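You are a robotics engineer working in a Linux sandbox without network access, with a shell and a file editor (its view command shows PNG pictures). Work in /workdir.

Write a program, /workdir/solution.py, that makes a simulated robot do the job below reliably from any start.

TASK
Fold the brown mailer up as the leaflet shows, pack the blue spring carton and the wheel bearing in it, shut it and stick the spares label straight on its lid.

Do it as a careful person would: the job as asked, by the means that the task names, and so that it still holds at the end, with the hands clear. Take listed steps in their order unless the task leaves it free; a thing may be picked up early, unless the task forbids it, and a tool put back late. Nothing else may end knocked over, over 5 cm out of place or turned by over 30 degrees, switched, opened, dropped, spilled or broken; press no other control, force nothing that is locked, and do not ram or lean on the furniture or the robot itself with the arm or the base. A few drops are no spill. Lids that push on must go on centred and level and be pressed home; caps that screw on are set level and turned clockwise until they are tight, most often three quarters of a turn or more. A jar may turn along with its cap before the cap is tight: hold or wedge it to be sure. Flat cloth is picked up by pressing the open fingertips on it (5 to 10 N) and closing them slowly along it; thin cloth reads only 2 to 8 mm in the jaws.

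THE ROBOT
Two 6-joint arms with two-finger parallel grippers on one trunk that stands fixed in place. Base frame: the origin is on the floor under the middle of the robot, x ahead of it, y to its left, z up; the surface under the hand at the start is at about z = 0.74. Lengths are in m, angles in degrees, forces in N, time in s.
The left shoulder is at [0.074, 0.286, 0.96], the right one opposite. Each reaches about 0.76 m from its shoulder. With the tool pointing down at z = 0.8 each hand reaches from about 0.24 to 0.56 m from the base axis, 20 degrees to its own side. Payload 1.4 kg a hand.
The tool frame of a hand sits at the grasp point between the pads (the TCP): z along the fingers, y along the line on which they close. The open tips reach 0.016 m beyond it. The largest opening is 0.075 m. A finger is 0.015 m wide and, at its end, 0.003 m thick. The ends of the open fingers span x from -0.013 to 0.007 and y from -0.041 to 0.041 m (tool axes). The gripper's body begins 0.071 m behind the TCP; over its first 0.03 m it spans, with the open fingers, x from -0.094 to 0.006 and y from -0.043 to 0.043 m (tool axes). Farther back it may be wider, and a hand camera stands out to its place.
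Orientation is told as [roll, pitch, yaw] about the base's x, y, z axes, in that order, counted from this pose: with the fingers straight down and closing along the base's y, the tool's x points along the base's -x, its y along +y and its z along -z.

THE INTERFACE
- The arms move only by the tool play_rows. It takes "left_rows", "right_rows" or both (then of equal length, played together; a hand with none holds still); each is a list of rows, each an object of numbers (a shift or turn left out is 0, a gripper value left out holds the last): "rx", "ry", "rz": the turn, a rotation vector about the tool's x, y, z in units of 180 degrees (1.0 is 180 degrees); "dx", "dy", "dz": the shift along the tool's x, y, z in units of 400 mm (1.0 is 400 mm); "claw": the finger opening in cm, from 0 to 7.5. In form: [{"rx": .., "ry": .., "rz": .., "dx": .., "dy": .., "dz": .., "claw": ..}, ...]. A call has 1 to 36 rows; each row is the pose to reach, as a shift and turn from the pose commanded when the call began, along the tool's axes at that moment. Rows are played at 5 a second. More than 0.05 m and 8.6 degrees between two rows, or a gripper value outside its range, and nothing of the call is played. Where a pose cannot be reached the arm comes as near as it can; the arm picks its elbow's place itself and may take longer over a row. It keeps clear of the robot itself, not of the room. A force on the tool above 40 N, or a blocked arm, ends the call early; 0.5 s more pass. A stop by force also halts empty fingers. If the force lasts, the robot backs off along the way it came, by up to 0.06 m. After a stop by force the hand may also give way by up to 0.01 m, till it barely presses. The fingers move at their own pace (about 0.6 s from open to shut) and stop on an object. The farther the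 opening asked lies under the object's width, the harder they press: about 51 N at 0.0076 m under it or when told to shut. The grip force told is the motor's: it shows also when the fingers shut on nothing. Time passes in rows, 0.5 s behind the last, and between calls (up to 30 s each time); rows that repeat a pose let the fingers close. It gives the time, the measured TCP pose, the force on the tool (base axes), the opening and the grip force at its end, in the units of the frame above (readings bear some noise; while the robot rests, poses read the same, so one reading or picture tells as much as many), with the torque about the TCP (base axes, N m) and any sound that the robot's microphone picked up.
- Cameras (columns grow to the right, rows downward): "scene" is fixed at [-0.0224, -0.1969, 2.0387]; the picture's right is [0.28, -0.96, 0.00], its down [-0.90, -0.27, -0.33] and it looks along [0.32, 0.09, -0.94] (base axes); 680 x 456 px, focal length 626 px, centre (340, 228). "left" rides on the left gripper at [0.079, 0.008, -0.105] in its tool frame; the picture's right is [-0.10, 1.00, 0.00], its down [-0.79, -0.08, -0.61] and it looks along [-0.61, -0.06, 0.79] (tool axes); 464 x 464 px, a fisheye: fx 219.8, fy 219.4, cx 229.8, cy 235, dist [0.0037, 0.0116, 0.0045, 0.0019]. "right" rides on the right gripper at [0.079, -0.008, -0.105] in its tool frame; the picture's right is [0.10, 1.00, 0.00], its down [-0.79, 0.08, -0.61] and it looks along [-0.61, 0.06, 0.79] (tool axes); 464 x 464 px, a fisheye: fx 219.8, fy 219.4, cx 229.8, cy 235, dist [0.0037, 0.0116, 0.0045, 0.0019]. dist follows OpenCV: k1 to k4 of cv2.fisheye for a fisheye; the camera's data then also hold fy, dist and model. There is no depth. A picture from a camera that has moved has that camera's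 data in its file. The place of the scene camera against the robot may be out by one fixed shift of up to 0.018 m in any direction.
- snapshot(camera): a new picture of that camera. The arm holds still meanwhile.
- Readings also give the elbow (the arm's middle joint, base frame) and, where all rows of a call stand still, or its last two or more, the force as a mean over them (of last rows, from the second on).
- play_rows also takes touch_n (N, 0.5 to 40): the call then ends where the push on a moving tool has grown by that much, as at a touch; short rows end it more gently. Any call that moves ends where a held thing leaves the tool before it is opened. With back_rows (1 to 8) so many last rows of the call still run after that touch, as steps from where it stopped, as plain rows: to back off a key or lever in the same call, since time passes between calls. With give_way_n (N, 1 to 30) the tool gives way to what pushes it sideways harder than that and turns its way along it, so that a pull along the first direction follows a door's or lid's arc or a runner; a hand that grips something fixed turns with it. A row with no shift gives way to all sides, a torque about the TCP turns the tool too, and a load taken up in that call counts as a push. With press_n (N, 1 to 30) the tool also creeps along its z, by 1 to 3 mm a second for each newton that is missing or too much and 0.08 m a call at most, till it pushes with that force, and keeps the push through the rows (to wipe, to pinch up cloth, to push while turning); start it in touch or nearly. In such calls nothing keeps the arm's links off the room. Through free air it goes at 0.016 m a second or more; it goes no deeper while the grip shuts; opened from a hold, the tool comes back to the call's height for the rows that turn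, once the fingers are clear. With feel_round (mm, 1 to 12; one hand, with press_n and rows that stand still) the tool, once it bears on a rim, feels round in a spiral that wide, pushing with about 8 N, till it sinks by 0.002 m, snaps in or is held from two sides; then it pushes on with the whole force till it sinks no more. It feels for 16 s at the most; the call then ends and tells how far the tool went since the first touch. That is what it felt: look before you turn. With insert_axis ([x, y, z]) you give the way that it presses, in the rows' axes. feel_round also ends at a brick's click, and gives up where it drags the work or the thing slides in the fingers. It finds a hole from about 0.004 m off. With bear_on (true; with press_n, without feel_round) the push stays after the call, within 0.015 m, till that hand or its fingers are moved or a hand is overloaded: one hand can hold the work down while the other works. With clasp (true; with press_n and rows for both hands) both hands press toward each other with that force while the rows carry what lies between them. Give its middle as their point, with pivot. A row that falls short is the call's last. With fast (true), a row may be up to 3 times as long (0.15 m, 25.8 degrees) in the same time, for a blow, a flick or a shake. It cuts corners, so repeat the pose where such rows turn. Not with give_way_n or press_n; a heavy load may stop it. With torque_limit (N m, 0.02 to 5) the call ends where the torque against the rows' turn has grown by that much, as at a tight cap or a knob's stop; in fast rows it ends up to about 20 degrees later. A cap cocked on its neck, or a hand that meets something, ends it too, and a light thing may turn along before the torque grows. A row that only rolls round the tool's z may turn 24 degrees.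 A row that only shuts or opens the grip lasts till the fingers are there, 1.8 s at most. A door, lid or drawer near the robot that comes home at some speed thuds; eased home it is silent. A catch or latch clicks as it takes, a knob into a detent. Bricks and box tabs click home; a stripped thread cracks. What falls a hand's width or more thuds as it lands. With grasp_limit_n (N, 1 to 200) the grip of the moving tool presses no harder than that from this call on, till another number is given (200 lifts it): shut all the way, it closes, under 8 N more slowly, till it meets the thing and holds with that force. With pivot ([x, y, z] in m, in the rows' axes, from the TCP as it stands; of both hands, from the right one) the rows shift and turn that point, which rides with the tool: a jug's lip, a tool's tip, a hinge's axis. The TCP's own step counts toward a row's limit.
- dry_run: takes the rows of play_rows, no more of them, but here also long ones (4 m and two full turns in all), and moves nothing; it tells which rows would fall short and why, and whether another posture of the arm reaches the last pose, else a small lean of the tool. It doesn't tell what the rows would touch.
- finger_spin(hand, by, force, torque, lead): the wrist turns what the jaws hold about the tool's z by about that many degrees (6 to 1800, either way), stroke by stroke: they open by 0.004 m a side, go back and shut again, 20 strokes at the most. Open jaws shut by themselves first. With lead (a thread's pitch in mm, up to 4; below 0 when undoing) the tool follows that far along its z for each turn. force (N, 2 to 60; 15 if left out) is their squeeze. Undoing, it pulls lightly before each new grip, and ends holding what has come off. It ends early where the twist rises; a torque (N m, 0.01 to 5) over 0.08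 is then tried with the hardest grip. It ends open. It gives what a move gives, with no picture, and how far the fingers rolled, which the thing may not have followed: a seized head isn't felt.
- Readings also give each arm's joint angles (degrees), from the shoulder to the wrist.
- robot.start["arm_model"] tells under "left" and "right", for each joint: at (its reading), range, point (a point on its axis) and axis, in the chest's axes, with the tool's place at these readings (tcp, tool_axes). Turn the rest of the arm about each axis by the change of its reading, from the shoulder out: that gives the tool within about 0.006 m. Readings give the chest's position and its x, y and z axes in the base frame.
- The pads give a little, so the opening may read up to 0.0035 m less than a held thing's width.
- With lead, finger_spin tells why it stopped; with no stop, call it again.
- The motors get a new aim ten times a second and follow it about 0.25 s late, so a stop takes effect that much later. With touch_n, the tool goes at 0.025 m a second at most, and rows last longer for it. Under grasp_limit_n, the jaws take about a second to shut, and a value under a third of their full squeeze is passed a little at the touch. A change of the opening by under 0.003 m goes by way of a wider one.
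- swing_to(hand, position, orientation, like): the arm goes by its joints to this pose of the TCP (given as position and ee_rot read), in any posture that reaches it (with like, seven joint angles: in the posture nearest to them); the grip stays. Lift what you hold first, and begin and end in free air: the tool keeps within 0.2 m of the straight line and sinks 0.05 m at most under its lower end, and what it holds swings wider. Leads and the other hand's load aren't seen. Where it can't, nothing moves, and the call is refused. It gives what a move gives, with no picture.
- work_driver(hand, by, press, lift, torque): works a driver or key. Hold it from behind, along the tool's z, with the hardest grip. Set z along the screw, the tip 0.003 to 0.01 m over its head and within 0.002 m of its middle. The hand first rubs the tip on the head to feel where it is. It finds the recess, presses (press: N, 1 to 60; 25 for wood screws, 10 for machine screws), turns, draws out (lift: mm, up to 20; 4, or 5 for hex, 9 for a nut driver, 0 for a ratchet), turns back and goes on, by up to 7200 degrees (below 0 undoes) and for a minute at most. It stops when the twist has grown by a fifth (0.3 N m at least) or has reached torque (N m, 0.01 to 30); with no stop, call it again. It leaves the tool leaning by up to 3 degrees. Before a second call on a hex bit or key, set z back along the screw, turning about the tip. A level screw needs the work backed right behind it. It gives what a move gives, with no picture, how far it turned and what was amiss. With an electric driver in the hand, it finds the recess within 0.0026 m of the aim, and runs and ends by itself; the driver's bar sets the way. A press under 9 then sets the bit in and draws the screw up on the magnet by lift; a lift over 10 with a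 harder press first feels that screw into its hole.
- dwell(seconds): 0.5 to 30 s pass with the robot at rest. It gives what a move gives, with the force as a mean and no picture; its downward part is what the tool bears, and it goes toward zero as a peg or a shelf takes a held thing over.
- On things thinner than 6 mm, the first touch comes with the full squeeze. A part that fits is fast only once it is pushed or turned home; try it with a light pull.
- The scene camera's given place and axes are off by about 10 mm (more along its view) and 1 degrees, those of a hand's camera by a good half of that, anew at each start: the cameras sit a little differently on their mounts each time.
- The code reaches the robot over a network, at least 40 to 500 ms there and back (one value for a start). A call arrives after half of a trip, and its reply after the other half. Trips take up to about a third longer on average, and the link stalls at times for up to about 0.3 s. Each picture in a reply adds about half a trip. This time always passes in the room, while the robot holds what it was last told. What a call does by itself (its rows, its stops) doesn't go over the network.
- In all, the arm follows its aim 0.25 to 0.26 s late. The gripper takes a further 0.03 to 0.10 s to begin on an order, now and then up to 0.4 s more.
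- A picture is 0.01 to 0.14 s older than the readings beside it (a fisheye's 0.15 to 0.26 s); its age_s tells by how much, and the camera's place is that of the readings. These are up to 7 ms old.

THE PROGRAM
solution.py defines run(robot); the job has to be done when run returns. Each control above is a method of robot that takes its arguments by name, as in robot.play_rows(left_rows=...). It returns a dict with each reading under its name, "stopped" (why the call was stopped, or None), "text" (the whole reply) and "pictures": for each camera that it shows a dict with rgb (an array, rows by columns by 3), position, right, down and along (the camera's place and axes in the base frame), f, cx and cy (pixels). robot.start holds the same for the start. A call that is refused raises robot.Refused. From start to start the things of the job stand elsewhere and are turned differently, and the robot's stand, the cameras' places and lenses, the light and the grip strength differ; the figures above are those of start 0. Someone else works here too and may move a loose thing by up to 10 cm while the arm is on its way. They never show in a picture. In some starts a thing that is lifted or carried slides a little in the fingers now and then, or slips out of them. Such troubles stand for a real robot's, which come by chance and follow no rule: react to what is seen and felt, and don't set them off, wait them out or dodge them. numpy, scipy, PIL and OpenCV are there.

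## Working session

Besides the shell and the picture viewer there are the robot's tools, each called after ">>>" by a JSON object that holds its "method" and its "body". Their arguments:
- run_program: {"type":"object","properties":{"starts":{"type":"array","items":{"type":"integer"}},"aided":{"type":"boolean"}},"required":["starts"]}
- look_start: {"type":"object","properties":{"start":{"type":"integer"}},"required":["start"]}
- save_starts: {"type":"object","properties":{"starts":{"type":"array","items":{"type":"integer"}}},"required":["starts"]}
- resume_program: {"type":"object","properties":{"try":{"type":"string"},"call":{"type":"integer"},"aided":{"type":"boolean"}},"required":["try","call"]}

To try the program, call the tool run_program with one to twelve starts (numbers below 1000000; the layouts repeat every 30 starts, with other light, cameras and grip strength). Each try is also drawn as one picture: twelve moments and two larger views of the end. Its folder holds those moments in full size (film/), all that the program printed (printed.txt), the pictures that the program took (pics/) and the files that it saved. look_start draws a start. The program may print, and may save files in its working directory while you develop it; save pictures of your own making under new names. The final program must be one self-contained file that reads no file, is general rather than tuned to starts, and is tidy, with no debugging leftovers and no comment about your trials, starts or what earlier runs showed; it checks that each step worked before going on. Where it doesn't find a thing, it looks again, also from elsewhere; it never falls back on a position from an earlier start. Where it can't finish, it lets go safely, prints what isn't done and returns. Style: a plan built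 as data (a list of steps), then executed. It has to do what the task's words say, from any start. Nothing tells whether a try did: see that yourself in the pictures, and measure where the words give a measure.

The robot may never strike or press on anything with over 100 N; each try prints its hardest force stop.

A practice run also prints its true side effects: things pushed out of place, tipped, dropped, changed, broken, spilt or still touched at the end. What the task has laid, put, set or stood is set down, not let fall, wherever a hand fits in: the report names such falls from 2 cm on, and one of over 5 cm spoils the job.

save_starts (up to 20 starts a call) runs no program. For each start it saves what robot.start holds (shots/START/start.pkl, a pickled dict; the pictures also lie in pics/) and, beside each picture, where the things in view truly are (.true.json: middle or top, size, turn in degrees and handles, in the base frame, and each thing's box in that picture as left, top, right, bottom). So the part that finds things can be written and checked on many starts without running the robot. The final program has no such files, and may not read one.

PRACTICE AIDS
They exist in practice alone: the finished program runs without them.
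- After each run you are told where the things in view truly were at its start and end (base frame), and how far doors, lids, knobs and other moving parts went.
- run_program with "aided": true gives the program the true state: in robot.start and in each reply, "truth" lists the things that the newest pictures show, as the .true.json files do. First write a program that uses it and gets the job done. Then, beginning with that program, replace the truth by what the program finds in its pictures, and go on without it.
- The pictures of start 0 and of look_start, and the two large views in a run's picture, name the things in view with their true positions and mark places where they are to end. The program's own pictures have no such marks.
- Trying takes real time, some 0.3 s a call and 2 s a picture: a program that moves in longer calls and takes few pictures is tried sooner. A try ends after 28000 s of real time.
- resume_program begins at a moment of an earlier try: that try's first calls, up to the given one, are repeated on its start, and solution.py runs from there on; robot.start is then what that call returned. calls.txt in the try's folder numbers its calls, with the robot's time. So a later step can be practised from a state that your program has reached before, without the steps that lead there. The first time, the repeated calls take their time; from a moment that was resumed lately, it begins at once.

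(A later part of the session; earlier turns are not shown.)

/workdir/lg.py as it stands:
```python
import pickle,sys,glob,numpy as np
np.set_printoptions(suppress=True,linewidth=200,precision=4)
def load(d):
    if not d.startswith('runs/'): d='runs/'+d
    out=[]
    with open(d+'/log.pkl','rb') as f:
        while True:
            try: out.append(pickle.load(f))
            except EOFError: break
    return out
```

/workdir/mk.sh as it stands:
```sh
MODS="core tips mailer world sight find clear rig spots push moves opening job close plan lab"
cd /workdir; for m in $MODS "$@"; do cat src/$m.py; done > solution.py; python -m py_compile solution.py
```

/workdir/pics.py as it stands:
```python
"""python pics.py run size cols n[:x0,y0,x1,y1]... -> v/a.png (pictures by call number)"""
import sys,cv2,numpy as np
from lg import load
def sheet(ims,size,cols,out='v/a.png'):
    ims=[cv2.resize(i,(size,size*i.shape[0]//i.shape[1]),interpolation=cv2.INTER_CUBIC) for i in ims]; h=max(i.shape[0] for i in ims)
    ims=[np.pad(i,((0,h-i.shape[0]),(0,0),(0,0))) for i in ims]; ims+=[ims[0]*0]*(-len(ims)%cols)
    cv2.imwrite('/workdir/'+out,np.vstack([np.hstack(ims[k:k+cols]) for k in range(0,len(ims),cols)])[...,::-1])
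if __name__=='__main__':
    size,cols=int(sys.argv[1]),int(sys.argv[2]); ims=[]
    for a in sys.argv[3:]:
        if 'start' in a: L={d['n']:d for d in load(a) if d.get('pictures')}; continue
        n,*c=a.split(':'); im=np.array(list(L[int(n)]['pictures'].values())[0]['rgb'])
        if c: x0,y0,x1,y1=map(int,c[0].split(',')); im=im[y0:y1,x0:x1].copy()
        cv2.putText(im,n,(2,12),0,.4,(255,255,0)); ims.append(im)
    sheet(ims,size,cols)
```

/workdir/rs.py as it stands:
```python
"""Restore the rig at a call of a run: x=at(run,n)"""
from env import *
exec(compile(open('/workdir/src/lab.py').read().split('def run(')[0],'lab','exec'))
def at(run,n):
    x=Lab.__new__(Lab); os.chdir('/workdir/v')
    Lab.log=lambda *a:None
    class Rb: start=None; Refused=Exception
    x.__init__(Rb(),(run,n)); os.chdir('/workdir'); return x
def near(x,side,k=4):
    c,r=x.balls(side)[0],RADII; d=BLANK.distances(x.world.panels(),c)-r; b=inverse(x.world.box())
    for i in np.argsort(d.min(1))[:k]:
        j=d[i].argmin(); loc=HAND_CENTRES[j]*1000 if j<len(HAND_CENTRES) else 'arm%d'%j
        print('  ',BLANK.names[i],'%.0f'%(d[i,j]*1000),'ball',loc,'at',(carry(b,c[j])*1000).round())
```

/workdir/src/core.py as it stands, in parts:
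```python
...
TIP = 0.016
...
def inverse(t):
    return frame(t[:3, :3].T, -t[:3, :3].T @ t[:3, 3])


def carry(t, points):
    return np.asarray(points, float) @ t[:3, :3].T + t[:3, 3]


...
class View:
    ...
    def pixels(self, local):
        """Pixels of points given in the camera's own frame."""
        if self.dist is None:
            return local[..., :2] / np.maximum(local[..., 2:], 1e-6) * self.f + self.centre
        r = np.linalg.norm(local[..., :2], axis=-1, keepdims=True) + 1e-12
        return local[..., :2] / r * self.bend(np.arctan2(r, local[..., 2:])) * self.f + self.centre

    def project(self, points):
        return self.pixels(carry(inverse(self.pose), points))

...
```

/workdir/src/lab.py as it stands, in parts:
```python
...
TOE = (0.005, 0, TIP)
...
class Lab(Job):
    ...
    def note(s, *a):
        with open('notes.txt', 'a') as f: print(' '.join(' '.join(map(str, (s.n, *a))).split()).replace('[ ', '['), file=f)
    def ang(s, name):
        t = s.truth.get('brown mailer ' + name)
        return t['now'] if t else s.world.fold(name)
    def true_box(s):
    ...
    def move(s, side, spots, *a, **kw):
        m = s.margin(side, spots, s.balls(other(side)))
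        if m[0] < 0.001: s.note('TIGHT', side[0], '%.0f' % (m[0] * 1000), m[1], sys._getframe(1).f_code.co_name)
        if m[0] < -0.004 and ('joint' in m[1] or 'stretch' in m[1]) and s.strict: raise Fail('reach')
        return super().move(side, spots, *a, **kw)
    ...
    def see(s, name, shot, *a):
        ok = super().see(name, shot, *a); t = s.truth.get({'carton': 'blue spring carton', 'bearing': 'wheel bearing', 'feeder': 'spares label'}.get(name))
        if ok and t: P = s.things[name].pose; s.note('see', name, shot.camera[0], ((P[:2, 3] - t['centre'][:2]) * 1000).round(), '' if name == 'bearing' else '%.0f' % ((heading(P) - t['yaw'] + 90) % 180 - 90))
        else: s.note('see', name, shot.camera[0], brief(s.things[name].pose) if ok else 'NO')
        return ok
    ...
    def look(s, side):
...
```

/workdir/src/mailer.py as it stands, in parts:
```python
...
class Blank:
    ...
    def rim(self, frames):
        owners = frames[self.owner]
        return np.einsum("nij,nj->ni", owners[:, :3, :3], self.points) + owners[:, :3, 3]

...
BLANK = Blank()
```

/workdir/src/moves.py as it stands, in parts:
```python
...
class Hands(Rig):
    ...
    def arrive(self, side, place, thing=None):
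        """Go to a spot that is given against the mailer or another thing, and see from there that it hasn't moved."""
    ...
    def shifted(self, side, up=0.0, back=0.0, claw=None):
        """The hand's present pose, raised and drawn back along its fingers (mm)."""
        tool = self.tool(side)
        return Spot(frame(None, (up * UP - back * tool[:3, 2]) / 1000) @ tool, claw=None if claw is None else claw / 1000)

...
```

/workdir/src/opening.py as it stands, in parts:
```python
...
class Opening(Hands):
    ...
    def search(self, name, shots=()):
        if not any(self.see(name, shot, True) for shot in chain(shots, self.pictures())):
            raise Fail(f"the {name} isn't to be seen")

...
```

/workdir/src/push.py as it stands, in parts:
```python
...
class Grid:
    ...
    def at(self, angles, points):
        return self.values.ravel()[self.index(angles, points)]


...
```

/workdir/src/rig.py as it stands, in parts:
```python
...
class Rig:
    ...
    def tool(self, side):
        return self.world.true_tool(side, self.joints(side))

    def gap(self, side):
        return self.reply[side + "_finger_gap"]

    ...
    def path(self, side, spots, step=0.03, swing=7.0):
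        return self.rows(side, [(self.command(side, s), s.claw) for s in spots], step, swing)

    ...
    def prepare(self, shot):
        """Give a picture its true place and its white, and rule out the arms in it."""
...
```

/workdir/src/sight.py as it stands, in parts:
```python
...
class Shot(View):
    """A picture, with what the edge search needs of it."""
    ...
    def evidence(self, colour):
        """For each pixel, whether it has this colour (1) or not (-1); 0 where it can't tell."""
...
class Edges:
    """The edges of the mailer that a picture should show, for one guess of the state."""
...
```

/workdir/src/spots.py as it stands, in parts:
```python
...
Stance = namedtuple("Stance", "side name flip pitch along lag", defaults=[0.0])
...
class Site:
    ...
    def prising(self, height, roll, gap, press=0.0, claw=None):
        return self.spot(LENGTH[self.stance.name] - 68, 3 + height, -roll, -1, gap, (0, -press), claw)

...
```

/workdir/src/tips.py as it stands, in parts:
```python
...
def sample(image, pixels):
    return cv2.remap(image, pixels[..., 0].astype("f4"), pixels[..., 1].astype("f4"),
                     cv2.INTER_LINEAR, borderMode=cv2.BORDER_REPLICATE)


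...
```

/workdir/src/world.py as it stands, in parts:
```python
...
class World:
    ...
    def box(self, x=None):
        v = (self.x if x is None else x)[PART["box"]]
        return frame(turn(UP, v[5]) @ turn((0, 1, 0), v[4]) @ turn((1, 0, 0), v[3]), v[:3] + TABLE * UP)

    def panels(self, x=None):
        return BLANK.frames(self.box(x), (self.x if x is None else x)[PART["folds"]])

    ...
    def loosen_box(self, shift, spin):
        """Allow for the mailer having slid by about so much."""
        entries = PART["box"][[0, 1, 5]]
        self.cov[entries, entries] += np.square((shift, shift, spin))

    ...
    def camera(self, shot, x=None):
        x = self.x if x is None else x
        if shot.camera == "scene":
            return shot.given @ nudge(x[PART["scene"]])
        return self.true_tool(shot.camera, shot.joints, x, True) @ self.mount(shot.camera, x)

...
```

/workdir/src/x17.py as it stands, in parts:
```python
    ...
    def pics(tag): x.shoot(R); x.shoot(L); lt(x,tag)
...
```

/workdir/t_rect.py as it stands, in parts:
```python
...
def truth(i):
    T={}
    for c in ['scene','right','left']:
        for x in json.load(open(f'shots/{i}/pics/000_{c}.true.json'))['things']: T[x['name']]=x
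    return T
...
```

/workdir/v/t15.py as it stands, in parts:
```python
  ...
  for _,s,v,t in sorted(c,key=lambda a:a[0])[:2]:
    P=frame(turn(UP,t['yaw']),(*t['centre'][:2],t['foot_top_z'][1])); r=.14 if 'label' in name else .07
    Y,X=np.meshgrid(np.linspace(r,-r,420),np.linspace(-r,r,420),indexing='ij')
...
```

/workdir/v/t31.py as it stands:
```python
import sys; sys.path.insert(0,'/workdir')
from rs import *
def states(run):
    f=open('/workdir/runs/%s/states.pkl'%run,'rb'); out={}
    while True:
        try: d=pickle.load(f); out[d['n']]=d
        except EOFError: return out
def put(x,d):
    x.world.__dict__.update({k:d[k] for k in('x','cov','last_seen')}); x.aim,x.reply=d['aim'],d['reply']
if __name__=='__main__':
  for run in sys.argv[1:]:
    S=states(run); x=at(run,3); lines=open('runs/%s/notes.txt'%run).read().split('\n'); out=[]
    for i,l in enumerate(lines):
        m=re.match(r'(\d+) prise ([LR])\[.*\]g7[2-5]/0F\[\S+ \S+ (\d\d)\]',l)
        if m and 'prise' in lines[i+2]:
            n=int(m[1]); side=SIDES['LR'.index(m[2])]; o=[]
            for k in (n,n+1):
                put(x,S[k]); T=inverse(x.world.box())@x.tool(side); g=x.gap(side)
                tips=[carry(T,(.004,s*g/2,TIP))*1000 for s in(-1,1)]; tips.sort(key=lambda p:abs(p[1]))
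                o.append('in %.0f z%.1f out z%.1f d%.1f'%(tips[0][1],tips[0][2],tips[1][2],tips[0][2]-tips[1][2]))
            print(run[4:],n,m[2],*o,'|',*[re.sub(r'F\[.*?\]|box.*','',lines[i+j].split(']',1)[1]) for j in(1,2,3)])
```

View /workdir/v/a.png

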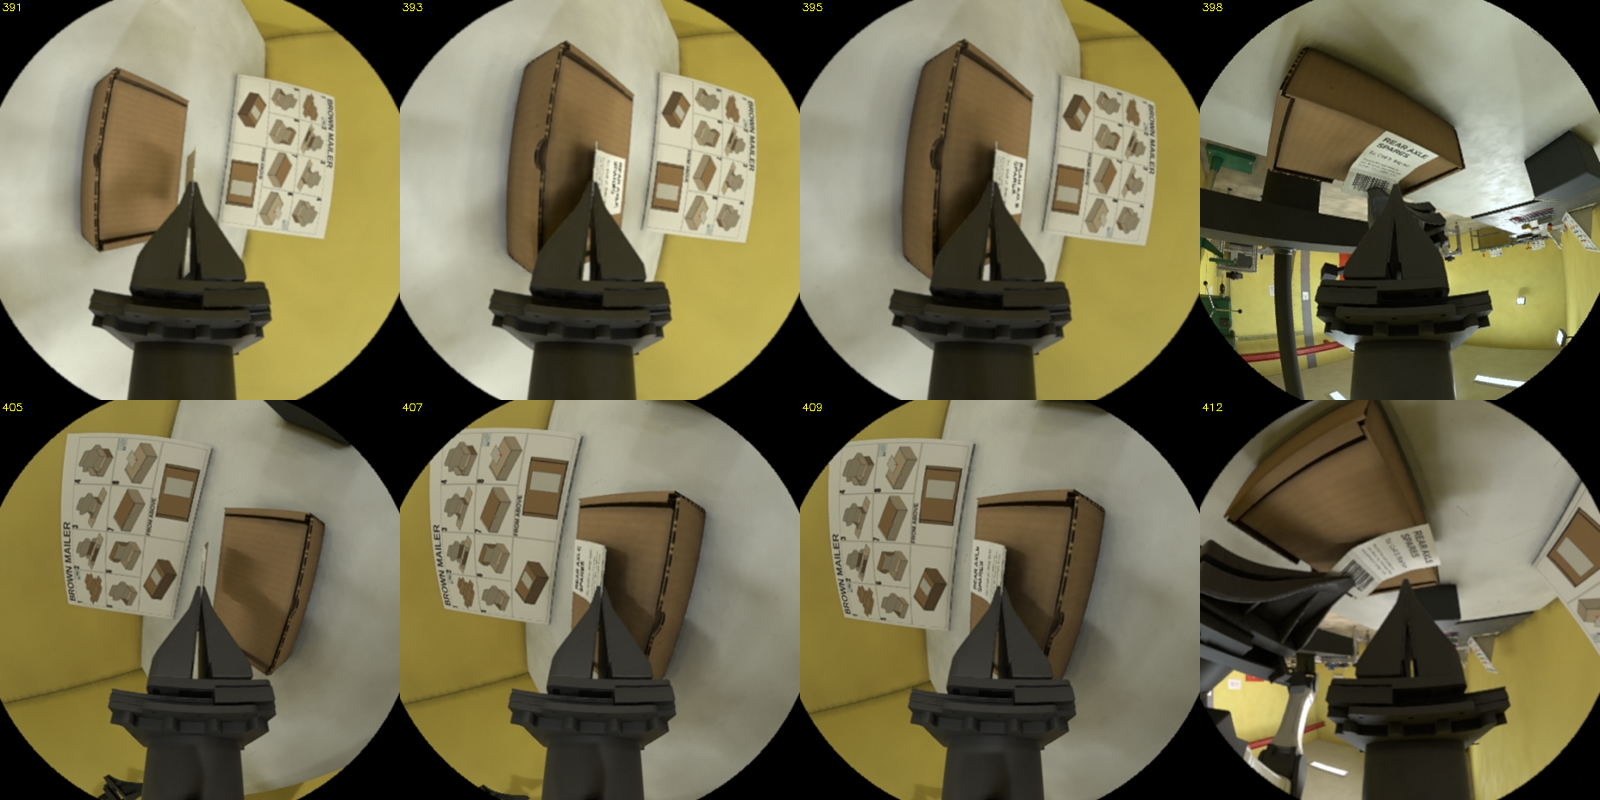

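```bash
cd /workdir && cat > v/t32.py <<'EOF'
import sys; sys.path.insert(0,'/workdir'); sys.path.insert(0,'/workdir/v')
from t31 import *
run,a,b=sys.argv[1],int(sys.argv[2]),int(sys.argv[3]); S=states(run); x=at(run,a); side=sys.argv[4] if sys.argv[4:] else R
for n in range(a,b+1):
    if n not in S: continue
    put(x,S[n]); x.truth={t['name']:t for t in x.reply.get('truth',[])}; t=x.truth.get('spares label'); tb=x.true_box(); m=x.truth.get('brown mailer')
    print(n,'tip',(carry(x.tool(side),TOE)*1000).round(),'estbox',(x.world.box()[:2,3]*1000).round(),'box',tb and np.multiply(tb,(1000,1000,1)).round(),t and ((np.array(t['centre'])*1000).round(),round(t['yaw']),round(t['tilt']),t.get('foot_top_z')))
EOF
python v/t32.py 042_start1 384 403; python v/t32.py 042_start5 398 418; grep -n ' L \|stick\|lay' runs/039_start5/notes.txt | tail -22 | cut -c1-150
```

```text
384 tip [ 497. -301.  827.] estbox [403.  31.] box [414.  27. -85.] (array([ 556., -279.,  815.]), -59, 0, [0.814, 0.816])
385 tip [ 526. -288.  814.] estbox [403.  31.] box [414.  27. -85.] (array([ 556., -279.,  815.]), -59, 0, [0.814, 0.816])
386 tip [ 526. -288.  827.] estbox [403.  31.] box [414.  27. -85.] (array([ 558., -278.,  824.]), -60, 0, [0.815, 0.833])
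387 tip [ 498. -304.  899.] estbox [403.  31.] box [414.  27. -85.] (array([ 522., -297.,  874.]), -59, 43, [0.844, 0.904])
388 tip [383.  13. 888.] estbox [403.  31.] box [414.  27. -85.] (array([415.,   8., 862.]), -86, 46, [0.83, 0.895])
389 tip [383.  13. 888.] estbox [403.  31.] box [414.  27. -85.] (array([415.,   8., 862.]), -86, 46, [0.83, 0.895])
390 tip [383.  13. 888.] estbox [403.  31.] box [414.  27. -85.] (array([415.,   8., 862.]), -86, 46, [0.83, 0.895])
391 tip [383.  12. 887.] estbox [403.  31.] box [414.  27. -85.] (array([415.,   8., 862.]), -86, 46, [0.83, 0.895])
392 tip [378.  12. 819.] estbox [403.  31.] box None (array([420.,   9., 814.]), -86, 9, [0.801, 0.826])
393 tip [378.  12. 819.] estbox [403.  32.] box None (array([420.,   9., 814.]), -86, 9, [0.801, 0.826])
394 tip [375.  12. 818.] estbox [403.  32.] box None (array([417.,   9., 813.]), -85, 9, [0.801, 0.825])
395 tip [375.  12. 818.] estbox [396.  31.] box None (array([417.,   9., 813.]), -85, 9, [0.801, 0.825])
396 tip [362.   7. 818.] estbox [396.  31.] box None (array([403.,   6., 813.]), -82, 9, [0.801, 0.826])
397 tip [361.   7. 818.] estbox [396.  31.] box None (array([403.,   6., 813.]), -82, 8, [0.801, 0.825])
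398 tip [362.   7. 818.] estbox [373.  25.] box None (array([403.,   6., 813.]), -82, 8, [0.801, 0.825])
399 tip [362.   7. 818.] estbox [373.  25.] box [386.  21. -83.] (array([403.,   6., 813.]), -82, 8, [0.801, 0.825])
400 tip [362.   7. 818.] estbox [373.  25.] box [386.  21. -83.] (array([403.,   6., 813.]), -82, 8, [0.801, 0.825])
401 tip [339.   1. 815.] estbox [373.  25.] box [382.  20. -84.] (array([396.,   4., 800.]), -84, 2, [0.798, 0.803])
402 tip [323.  -1. 820.] estbox [373.  25.] box [382.  20. -84.] (array([396.,   4., 800.]), -84, 2, [0.798, 0.803])
403 tip [311.  -3. 833.] estbox [373.  25.] box [382.  20. -84.] (array([396.,   4., 800.]), -84, 2, [0.798, 0.803])
398 tip [ 340. -223.  824.] estbox [443.  29.] box [458.  38. -78.] (array([ 414., -232.,  815.]), -107, 0, [0.814, 0.816])
399 tip [ 362. -232.  813.] estbox [443.  29.] box [458.  38. -78.] (array([ 414., -232.,  815.]), -107, 0, [0.814, 0.816])
400 tip [ 362. -230.  826.] estbox [443.  29.] box [458.  38. -78.] (array([ 414., -232.,  823.]), -108, 0, [0.815, 0.831])
401 tip [ 326. -218.  897.] estbox [443.  29.] box [458.  38. -78.] (array([ 371., -220.,  874.]), -108, 41, [0.845, 0.903])
402 tip [428.   7. 890.] estbox [443.  29.] box [458.  38. -78.] (array([467.,  21., 868.]), -78, 43, [0.838, 0.898])
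403 tip [428.   7. 890.] estbox [443.  29.] box [458.  38. -78.] (array([467.,  21., 868.]), -78, 43, [0.838, 0.898])
404 tip [428.   6. 890.] estbox [443.  29.] box None (array([466.,  21., 867.]), -78, 43, [0.837, 0.897])
405 tip [429.   7. 890.] estbox [443.  28.] box None (array([466.,  21., 867.]), -78, 43, [0.837, 0.897])
406 tip [429.   6. 821.] estbox [443.  28.] box None (array([475.,  23., 815.]), -78, 14, [0.802, 0.829])
407 tip [429.   6. 821.] estbox [443.  27.] box None (array([475.,  23., 815.]), -78, 14, [0.802, 0.829])
408 tip [422.   7. 819.] estbox [443.  27.] box None (array([470.,  21., 814.]), -81, 12, [0.801, 0.826])
409 tip [422.   7. 819.] estbox [437.  27.] box None (array([470.,  21., 814.]), -81, 12, [0.801, 0.826])
410 tip [409.  13. 819.] estbox [437.  27.] box None (array([457.,  23., 814.]), -87, 11, [0.802, 0.826])
411 tip [409.  13. 819.] estbox [437.  27.] box None (array([457.,  23., 814.]), -87, 11, [0.801, 0.826])
412 tip [409.  13. 819.] estbox [437.  27.] box None (array([457.,  23., 814.]), -87, 11, [0.801, 0.826])
413 tip [409.  13. 819.] estbox [418.  28.] box None (array([457.,  23., 814.]), -87, 11, [0.801, 0.826])
414 tip [409.  13. 819.] estbox [418.  28.] box [432.  38. -87.] (array([457.,  23., 814.]), -87, 12, [0.801, 0.826])
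415 tip [408.  13. 816.] estbox [418.  28.] box [432.  38. -87.] (array([456.,  23., 812.]), -87, 5, [0.801, 0.823])
416 tip [387.  17. 817.] estbox [418.  28.] box [428.  38. -88.] (array([449.,  22., 803.]), -88, 2, [0.8, 0.806])
417 tip [373.  18. 814.] estbox [418.  28.] box [428.  38. -88.] (array([449.,  22., 803.]), -88, 2, [0.8, 0.806])
418 tip [358.  19. 825.] estbox [418.  28.] box [428.  38. -88.] (array([449.,  22., 803.]), -88, 2, [0.8, 0.806])
22:346 stick_l L[14 0 61]g0/36F[0 0 6]
23:347 L dab [21. -9. 60.] yaw 0.1 {'tilt': 2, 'foot_top_z': [0.797, 0.802]}
24:348 stick_l L[17 -18 74]g0/35F[2 3 0]
25:349 stick_l L[14 -21 60]g0/35F[0 0 4]
26:350 L dab [21. -9. 60.] yaw 0.1 {'tilt': 2, 'foot_top_z': [0.797, 0.802]}
27:351 stick_l L[15 -38 74]g0/35F[1 3 0]
28:352 stick_l L[14 -39 60]g0/35F[0 0 5]
29:353 L dab [21. -9. 60.] yaw 0.1 {'tilt': 2, 'foot_top_z': [0.797, 0.802]}
30:354 stick_l L[-2 -36 73]g0/35F[3 4 -1]
31:355 stick_l L[-6 -39 60]g0/36F[0 2 5]
32:356 L dab [21. -9. 60.] yaw 0.1 {'tilt': 2, 'foot_top_z': [0.797, 0.802]}
33:357 stick_l L[36 -38 77]g0/35F[-2 -3 0]
34:358 stick_l L[34 -40 60]g0/35F[0 0 5]
35:359 L dab [21. -9. 60.] yaw 0.1 {'tilt': 2, 'foot_top_z': [0.797, 0.802]}
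36:360 stick_l L[38 33 78]g0/35F[-2 -4 0]
37:361 stick_l L[36 33 62]g0/35F[0 -2 4]
38:362 L dab [21. -9. 60.] yaw 0.1 {'tilt': 2, 'foot_top_z': [0.797, 0.802]}
39:363 stick_l L[-3 34 72]g0/35F[0 2 -1]
40:364 stick_l L[-4 33 62]g0/35F[1 0 6]
41:365 L dab [21. -9. 60.] yaw 0.1 {'tilt': 2, 'foot_top_z': [0.797, 0.802]}
42:366 stick_l L[-4 34 97]g0/35F[0 0 -1]
44:369 L end [21. -9. 60.] yaw 0.1 {'tilt': 2, 'foot_top_z': [0.797, 0.802]}
```

```bash
cd /workdir && cat ov.py | head -30; python ov.py 042_start21 202 2>&1 | tail -3
```

```text
"""Overlay: python ov.py run n [n...] -> v/a.png ; n = note number of the look"""
from rs import *
import sys
def pics(run):
    out={}; f=open('/workdir/runs/%s/log.pkl'%run,'rb')
    while True:
        try: d=pickle.load(f)
        except EOFError: break
        if d['what']=='snapshot': out[d['n']]=d
    return out
def overlay(w,sh,x=None,k=1.5,fit=None,e=None):
    im=cv2.resize(sh.rgb[...,::-1].copy(),None,fx=k,fy=k,interpolation=cv2.INTER_CUBIC); x=w.x if x is None else x
    P=w.panels(x); cam=w.camera(sh,x); pts=BLANK.rim(P); loc=carry(inverse(cam),pts); px=sh.pixels(loc)
    for p,z in zip(px,loc[:,2]):
        if z>0 or sh.dist is not None: cv2.circle(im,tuple(((p+.5)*k).astype(int)),0,(255,0,0),-1)
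    if e is not None:
        for p,f in zip(e.pixels,fit): cv2.circle(im,tuple(((p+.5)*k).astype(int)),1,(0,255,0) if f else (0,0,255),-1)
    return im
if __name__=='__main__':
    run=sys.argv[1]; D=pics(run); ims=[]
    for n in map(int,sys.argv[2:]):
        x=at(run,n-1); cam=list(D[n]['pictures'])[0]; sh=Shot(D[n]['pictures'][cam],cam,x.world); x.world.arrive(sh)
        v,cov,e,fit=follow_edges(x.world,sh); print(n,cam,fit.sum(),len(fit)); ims.append(overlay(x.world,sh,v,696/sh.rgb.shape[0],fit,e))
    cv2.imwrite('/workdir/v/a.png',np.hstack(ims))
  File "sight", line 154, in follow_edges
  File "sight", line 47, in evidence
TypeError: unsupported operand type(s) for +: 'NoneType' and 'int'
```

```bash
cd /workdir && cat > ov.py <<'EOF'
"""Overlay: python ov.py size cols run n [n...] [run n...] -> v/a.png ; n = call number of the look. Model after the look (true=1: true angles)"""
from rs import *
from pics import sheet
import sys
def overlay(x,sh,k=2):
    w=x.world; im=cv2.resize(sh.rgb.copy(),None,fx=k,fy=k,interpolation=cv2.INTER_CUBIC)
    loc=carry(inverse(w.camera(sh)),BLANK.rim(w.panels())); px=sh.pixels(loc)
    for p in px: cv2.circle(im,tuple(((p+.5)*k).astype(int)),0,(0,0,255),-1)
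    e=Edges(w,sh,w.x); off,found=e.search(sh,np.full(len(e.owner),3.)) if len(e.owner) else ([],[])
    inner,outer=sample(sh.evidence('card'),e.pixels+e.across*[[[-2.]],[[4.]]]) if len(e.owner) else ([],[])
    for p,o,f,a,b in zip(e.pixels,off,found,inner,outer): cv2.circle(im,tuple(((p+.5)*k).astype(int)),1,(0,255,0) if f and abs(o)<1.2 else (255,0,0) if a<-.5 else (255,0,255) if b>.5 else (255,255,0),-1)
    if sh.dist is None:
        c=np.clip((sh.project(w.box()[:3,3])*k).astype(int),110*k,None); im=im[c[1]-110*k:c[1]+80*k,c[0]-95*k:c[0]+95*k]
    return im
def shot(run,n,L=None):
    d=[d for d in (L or load(run)) if d['n']==n and d.get('pictures')][0]; cam=list(d['pictures'])[0]
    y=at(run,n); return y,y.prepare(Shot(d['pictures'][cam],cam,y.world))
if __name__=='__main__':
    ims=[]
    for a in sys.argv[3:]:
        if 'start' in a: run=a; L=load(run); continue
        x,sh=shot(run,int(a),L); ims.append(overlay(x,sh,2 if sh.dist is not None else 3))
    sheet(ims,int(sys.argv[1]),int(sys.argv[2]))
EOF
python ov.py 530 3 042_start21 202 042_start16 204 042_start1 174
```

```text
(no output)
```

View /workdir/v/a.png

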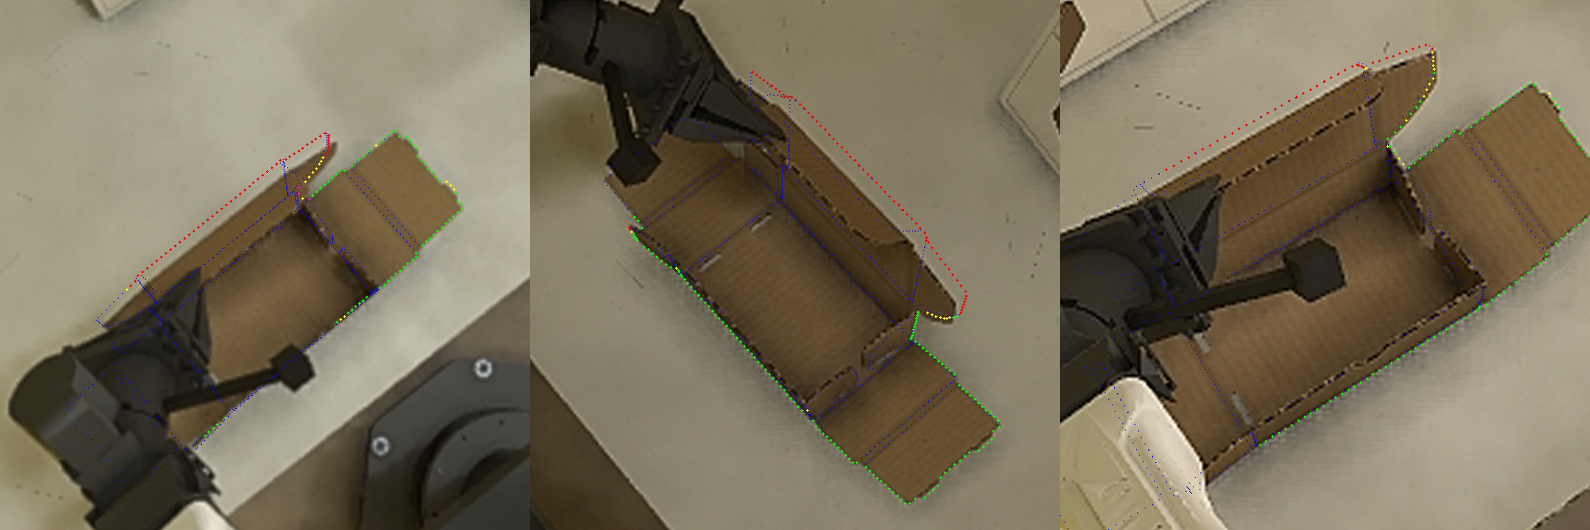

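```bash
cd /workdir
cat > src/z3.py <<'EOF'
RESUME=lambda s:('042_start7',71)
def job(x):
    st=Stance(L,'tuck flap',1,-15,0)
    def d():
        T=inverse(x.world.box())@x.tool(L); g=x.gap(L); tips=sorted([carry(T,(.004,s*g/2,TIP))*1000 for s in(-1,1)],key=lambda p:abs(p[1]))
        return 'in %.0f z%.1f d%.1f'%(tips[0][1],tips[0][2],(tips[0][2]-tips[1][2])*.074/g)
    site=x.site(st)
    x.move(L,[site.prising(0,-3.5,74),site.prising(0,-3.5,74,21)],.006,2.5); x.note(d())
    for r in (-5,-6.5,-8,-6.5,-5,-3.5,-2,-3.5,-5):
        x.move(L,[site.prising(0,r,74,21)],.006,2.5); x.note('roll',r,d())
    for r in (-5,-3.5,-6.5):
        site=x.site(st); x.move(L,[site.prising(0,r,74),site.prising(0,r,74,21)],.006,2.5); x.note('try',r,d())
        x.move(L,[site.prising(0,r,70,21,0)],rest=4,grasp_limit_n=16); x.note(d())
        for a in (0,4,8):
            if x.gap(L)>.05: x.move(L,[site.prising(0,a,x.gap(L)*1000,22.5-.19*a)],.012,5,0)
        x.move(L,[x.shifted(L,3,0,74),x.shifted(L,3,12),x.shifted(L,10,30)],.015,4); x.world.loosen_box(.004,1.5)
        x.arrive(L,lambda:x.site(st).prising(14,-3.5,74,claw=74))
EOF
sh mk.sh z3
```

```text
(no output)
```

>>> {"method": "resume_program", "body": {"try": "042_start7", "call": 71, "aided": true}}

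```text
start 7: the program ran to its end; ended at 205 s after 36 calls; force stops 0; side effects: none; picture: runs/043_start7/film.png
truly, at the start (base frame, m): brown mailer middle [0.351, -0.006, 0.741], turned -97.0 degrees; blue spring carton middle [0.571, 0.159, 0.749], turned 171.0 degrees; brown mailer inside top [0.355, -0.006, 0.743], turned -97.0 degrees; wheel bearing middle [0.435, 0.274, 0.748], turned -52.0 degrees; spares label middle [0.488, -0.368, 0.815], turned -75.0 degrees; brown mailer right outer wall middle [0.336, -0.128, 0.741], turned to -0.0 degrees (shut 90.0, open 0.0); brown mailer left inner wall middle [0.374, 0.181, 0.741], turned to 0.0 degrees (shut 90.0, open 0.0); brown mailer right wall top middle [0.332, -0.161, 0.741], turned to 0.0 degrees (shut 90.0, open 0.0); brown mailer left wall top middle [0.37, 0.149, 0.741], turned to 0.0 degrees (shut 90.0, open 0.0); brown mailer right front ear middle [0.253, -0.11, 0.741], turned to -0.0 degrees (shut 90.0, open 0.0); brown mailer right inner wall middle [0.328, -0.193, 0.741], turned to 0.0 degrees (shut 90.0, open 0.0); brown mailer left outer wall middle [0.366, 0.116, 0.741], turned to -0.0 degrees (shut 90.0, open 0.0); brown mailer left front ear middle [0.281, 0.118, 0.741], turned to -0.0 degrees (shut 90.0, open 0.0); brown mailer right back ear middle [0.421, -0.13, 0.741], turned to 0.0 degrees (shut 90.0, open 0.0); brown mailer left back ear middle [0.449, 0.098, 0.741], turned to 0.0 degrees (shut 90.0, open 0.0); brown mailer front wall middle [0.266, 0.004, 0.741], turned to 0.0 degrees (shut 90.0, open 0.0)
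truly, at the end (base frame, m): brown mailer middle [0.36, 0.008, 0.742], turned -21.0 degrees; blue spring carton middle [0.38, 0.536, 0.749], turned -144.0 degrees; brown mailer inside top [0.362, 0.012, 0.743], turned -21.0 degrees; wheel bearing middle [0.518, 0.528, 0.748], turned -7.0 degrees; spares label middle [0.488, -0.368, 0.815], turned -75.0 degrees; brown mailer tuck flap middle [0.45, 0.243, 0.742], turned to 0.2 degrees (shut 90.0, open 0.0); brown mailer lid middle [0.421, 0.167, 0.742], turned to 0.0 degrees (shut 90.0, open 0.0); brown mailer left lid wing middle [0.325, 0.205, 0.742], turned to 0.2 degrees (shut 90.0, open 0.0); brown mailer right lid wing middle [0.519, 0.131, 0.742], turned to 0.2 degrees (shut 90.0, open 0.0); brown mailer back wall middle [0.391, 0.089, 0.742], turned to -0.0 degrees (shut 90.0, open 0.0); brown mailer left back ear middle [0.283, 0.128, 0.742], turned to 0.0 degrees (shut 90.0, open 0.0); brown mailer right back ear middle [0.498, 0.046, 0.742], turned to 0.1 degrees (shut 90.0, open 0.0); brown mailer left outer wall middle [0.246, 0.052, 0.742], turned to 0.0 degrees (shut 90.0, open 0.0); brown mailer right outer wall middle [0.475, -0.036, 0.742], turned to 0.0 degrees (shut 90.0, open 0.0); brown mailer left wall top middle [0.215, 0.064, 0.742], turned to -0.1 degrees (shut 90.0, open 0.0); brown mailer right wall top middle [0.506, -0.048, 0.742], turned to -0.1 degrees (shut 90.0, open 0.0)
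truly, parts that move: brown mailer right outer wall turns from 90 (shut) to 0 (open) degrees: -0 at the start, -0 to -0 on the way, 0 at the end; brown mailer left inner wall turns from 90 (shut) to 0 (open) degrees: 0 at the start, 0 to 0.1 on the way, 0.1 at the end; brown mailer right wall top turns from 90 (shut) to 0 (open) degrees: 0 at the start, -0.1 to 0 on the way, -0.1 at the end; brown mailer left wall top turns from 90 (shut) to 0 (open) degrees: 0 at the start, -0.1 to 0 on the way, -0.1 at the end; brown mailer right front ear turns from 90 (shut) to 0 (open) degrees: -0 at the start, -0 to -0 on the way, 0 at the end; brown mailer right inner wall turns from 90 (shut) to 0 (open) degrees: 0 at the start, 0 to 0.1 on the way, 0.1 at the end; brown mailer left outer wall turns from 90 (shut) to 0 (open) degrees: -0 at the start, -0 to -0 on the way, 0 at the end; brown mailer left front ear turns from 90 (shut) to 0 (open) degrees: -0 at the start, -0 to -0 on the way, 0 at the end
```

```bash
cd /workdir; cat runs/043_start7/notes.txt | cut -c1-100 | sed 's/ job / /' | paste -sd';' | fold -w 4000; python pics.py 500 3 042_start7 71 042_start1 37 042_start12 58
```

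```text
72 L[-4 249 -2]g74/0F[0 -2 19] box 357 -1 -21;72 in 212 z-0.7 d2.8;73 L[-4 249 -2]g74/0F[0 -3 20];73 roll -5 in 212 z-0.8 d2.9;74 L[-4 249 -2]g74/0F[0 -7 19];74 roll -6.5 in 212 z-0.3 d3.3;75 L[-4 250 -2]g74/0F[0 -7 22];75 roll -8 in 213 z0.4 d4.2;76 L[-4 250 -2]g74/0F[1 -6 22];76 roll -6.5 in 213 z-0.1 d3.6;77 L[-4 249 -2]g74/0F[2 -3 19];77 roll -5 in 212 z-0.2 d3.1;78 L[-4 249 -2]g74/0F[2 -2 21];78 roll -3.5 in 212 z-0.5 d2.8;79 L[-4 248 -2]g75/0F[1 0 20];79 roll -2 in 211 z-0.6 d2.4;80 L[-5 249 -2]g75/0F[1 0 19];80 roll -3.5 in 212 z-0.7 d2.7;81 L[-5 249 -2]g75/0F[0 -4 21];81 roll -5 in 212 z-0.7 d2.9;82 L[-5 250 -2]g74/0F[-1 -4 21];82 try -5 in 213 z-0.5 d3.1;83 L[-5 252 -2]g62/7F[1 -1 19] box 358 3 -21;83 in 221 z-0.5 d3.2;84 L[-6 250 -1]g61/10F[2 2 21] tf=5;85 L[-6 250 2]g60/12F[2 3 20] tf=10;86 L[-5 249 4]g60/10F[2 3 20] tf=14;87 L[-14 246 39]g74/0F[0 0 -1] tf=0;89 look l 113 0.99 1 [2 -3 0] dbox -11 -1 0.1;90 L[-4 250 -2]g74/0F[0 -2 20];90 try -3.5 in 213 z-0.6 d2.7;91 L[-4 249 -2]g66/11F[1 0 19];91 in 216 z-0.5 d2.9;92 L[-5 247 -1]g66/11F[2 1 21] tf=4;93 L[-4 246 1]g66/10F[3 2 21] tf=9;94 L[-5 237 2]g34/0F[3 -1 19] tf=0 box 360 9 -21;95 L[-15 236 37]g74/0F[1 0 -2] box 359 6 -21;97 look l 115 0.99 1 [-1 -3 0] dbox -11 -1 -0.1;98 L[-6 248 -2]g74/0F[-1 -5 21];98 try -6.5 in 212 z0.3 d4.0;99 L[-5 256 -2]g58/10F[0 -2 20] box 361 10 -21;99 in 227 z-0.6 d3.5;100 L[-8 254 -1]g54/13F[2 3 21] tf=6;101 L[-6 253 2]g54/12F[1 4 20] tf=11;102 L[-5 252 4]g53/10F[1 3 17] tf=15;103 L[-13 251 40]g74/0F[2 0 0] tf=0;105 look l 115 0.99 1 [0 -3 0] dbox -11 -1 0.1;106 look s 205 0.91 0 dbox -10 -1 0.1;106 end;107 L end [263. -301. 76.] yaw -54.0 {'tilt': 0, 'foot_top_z': [0.814, 0.816]}
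```

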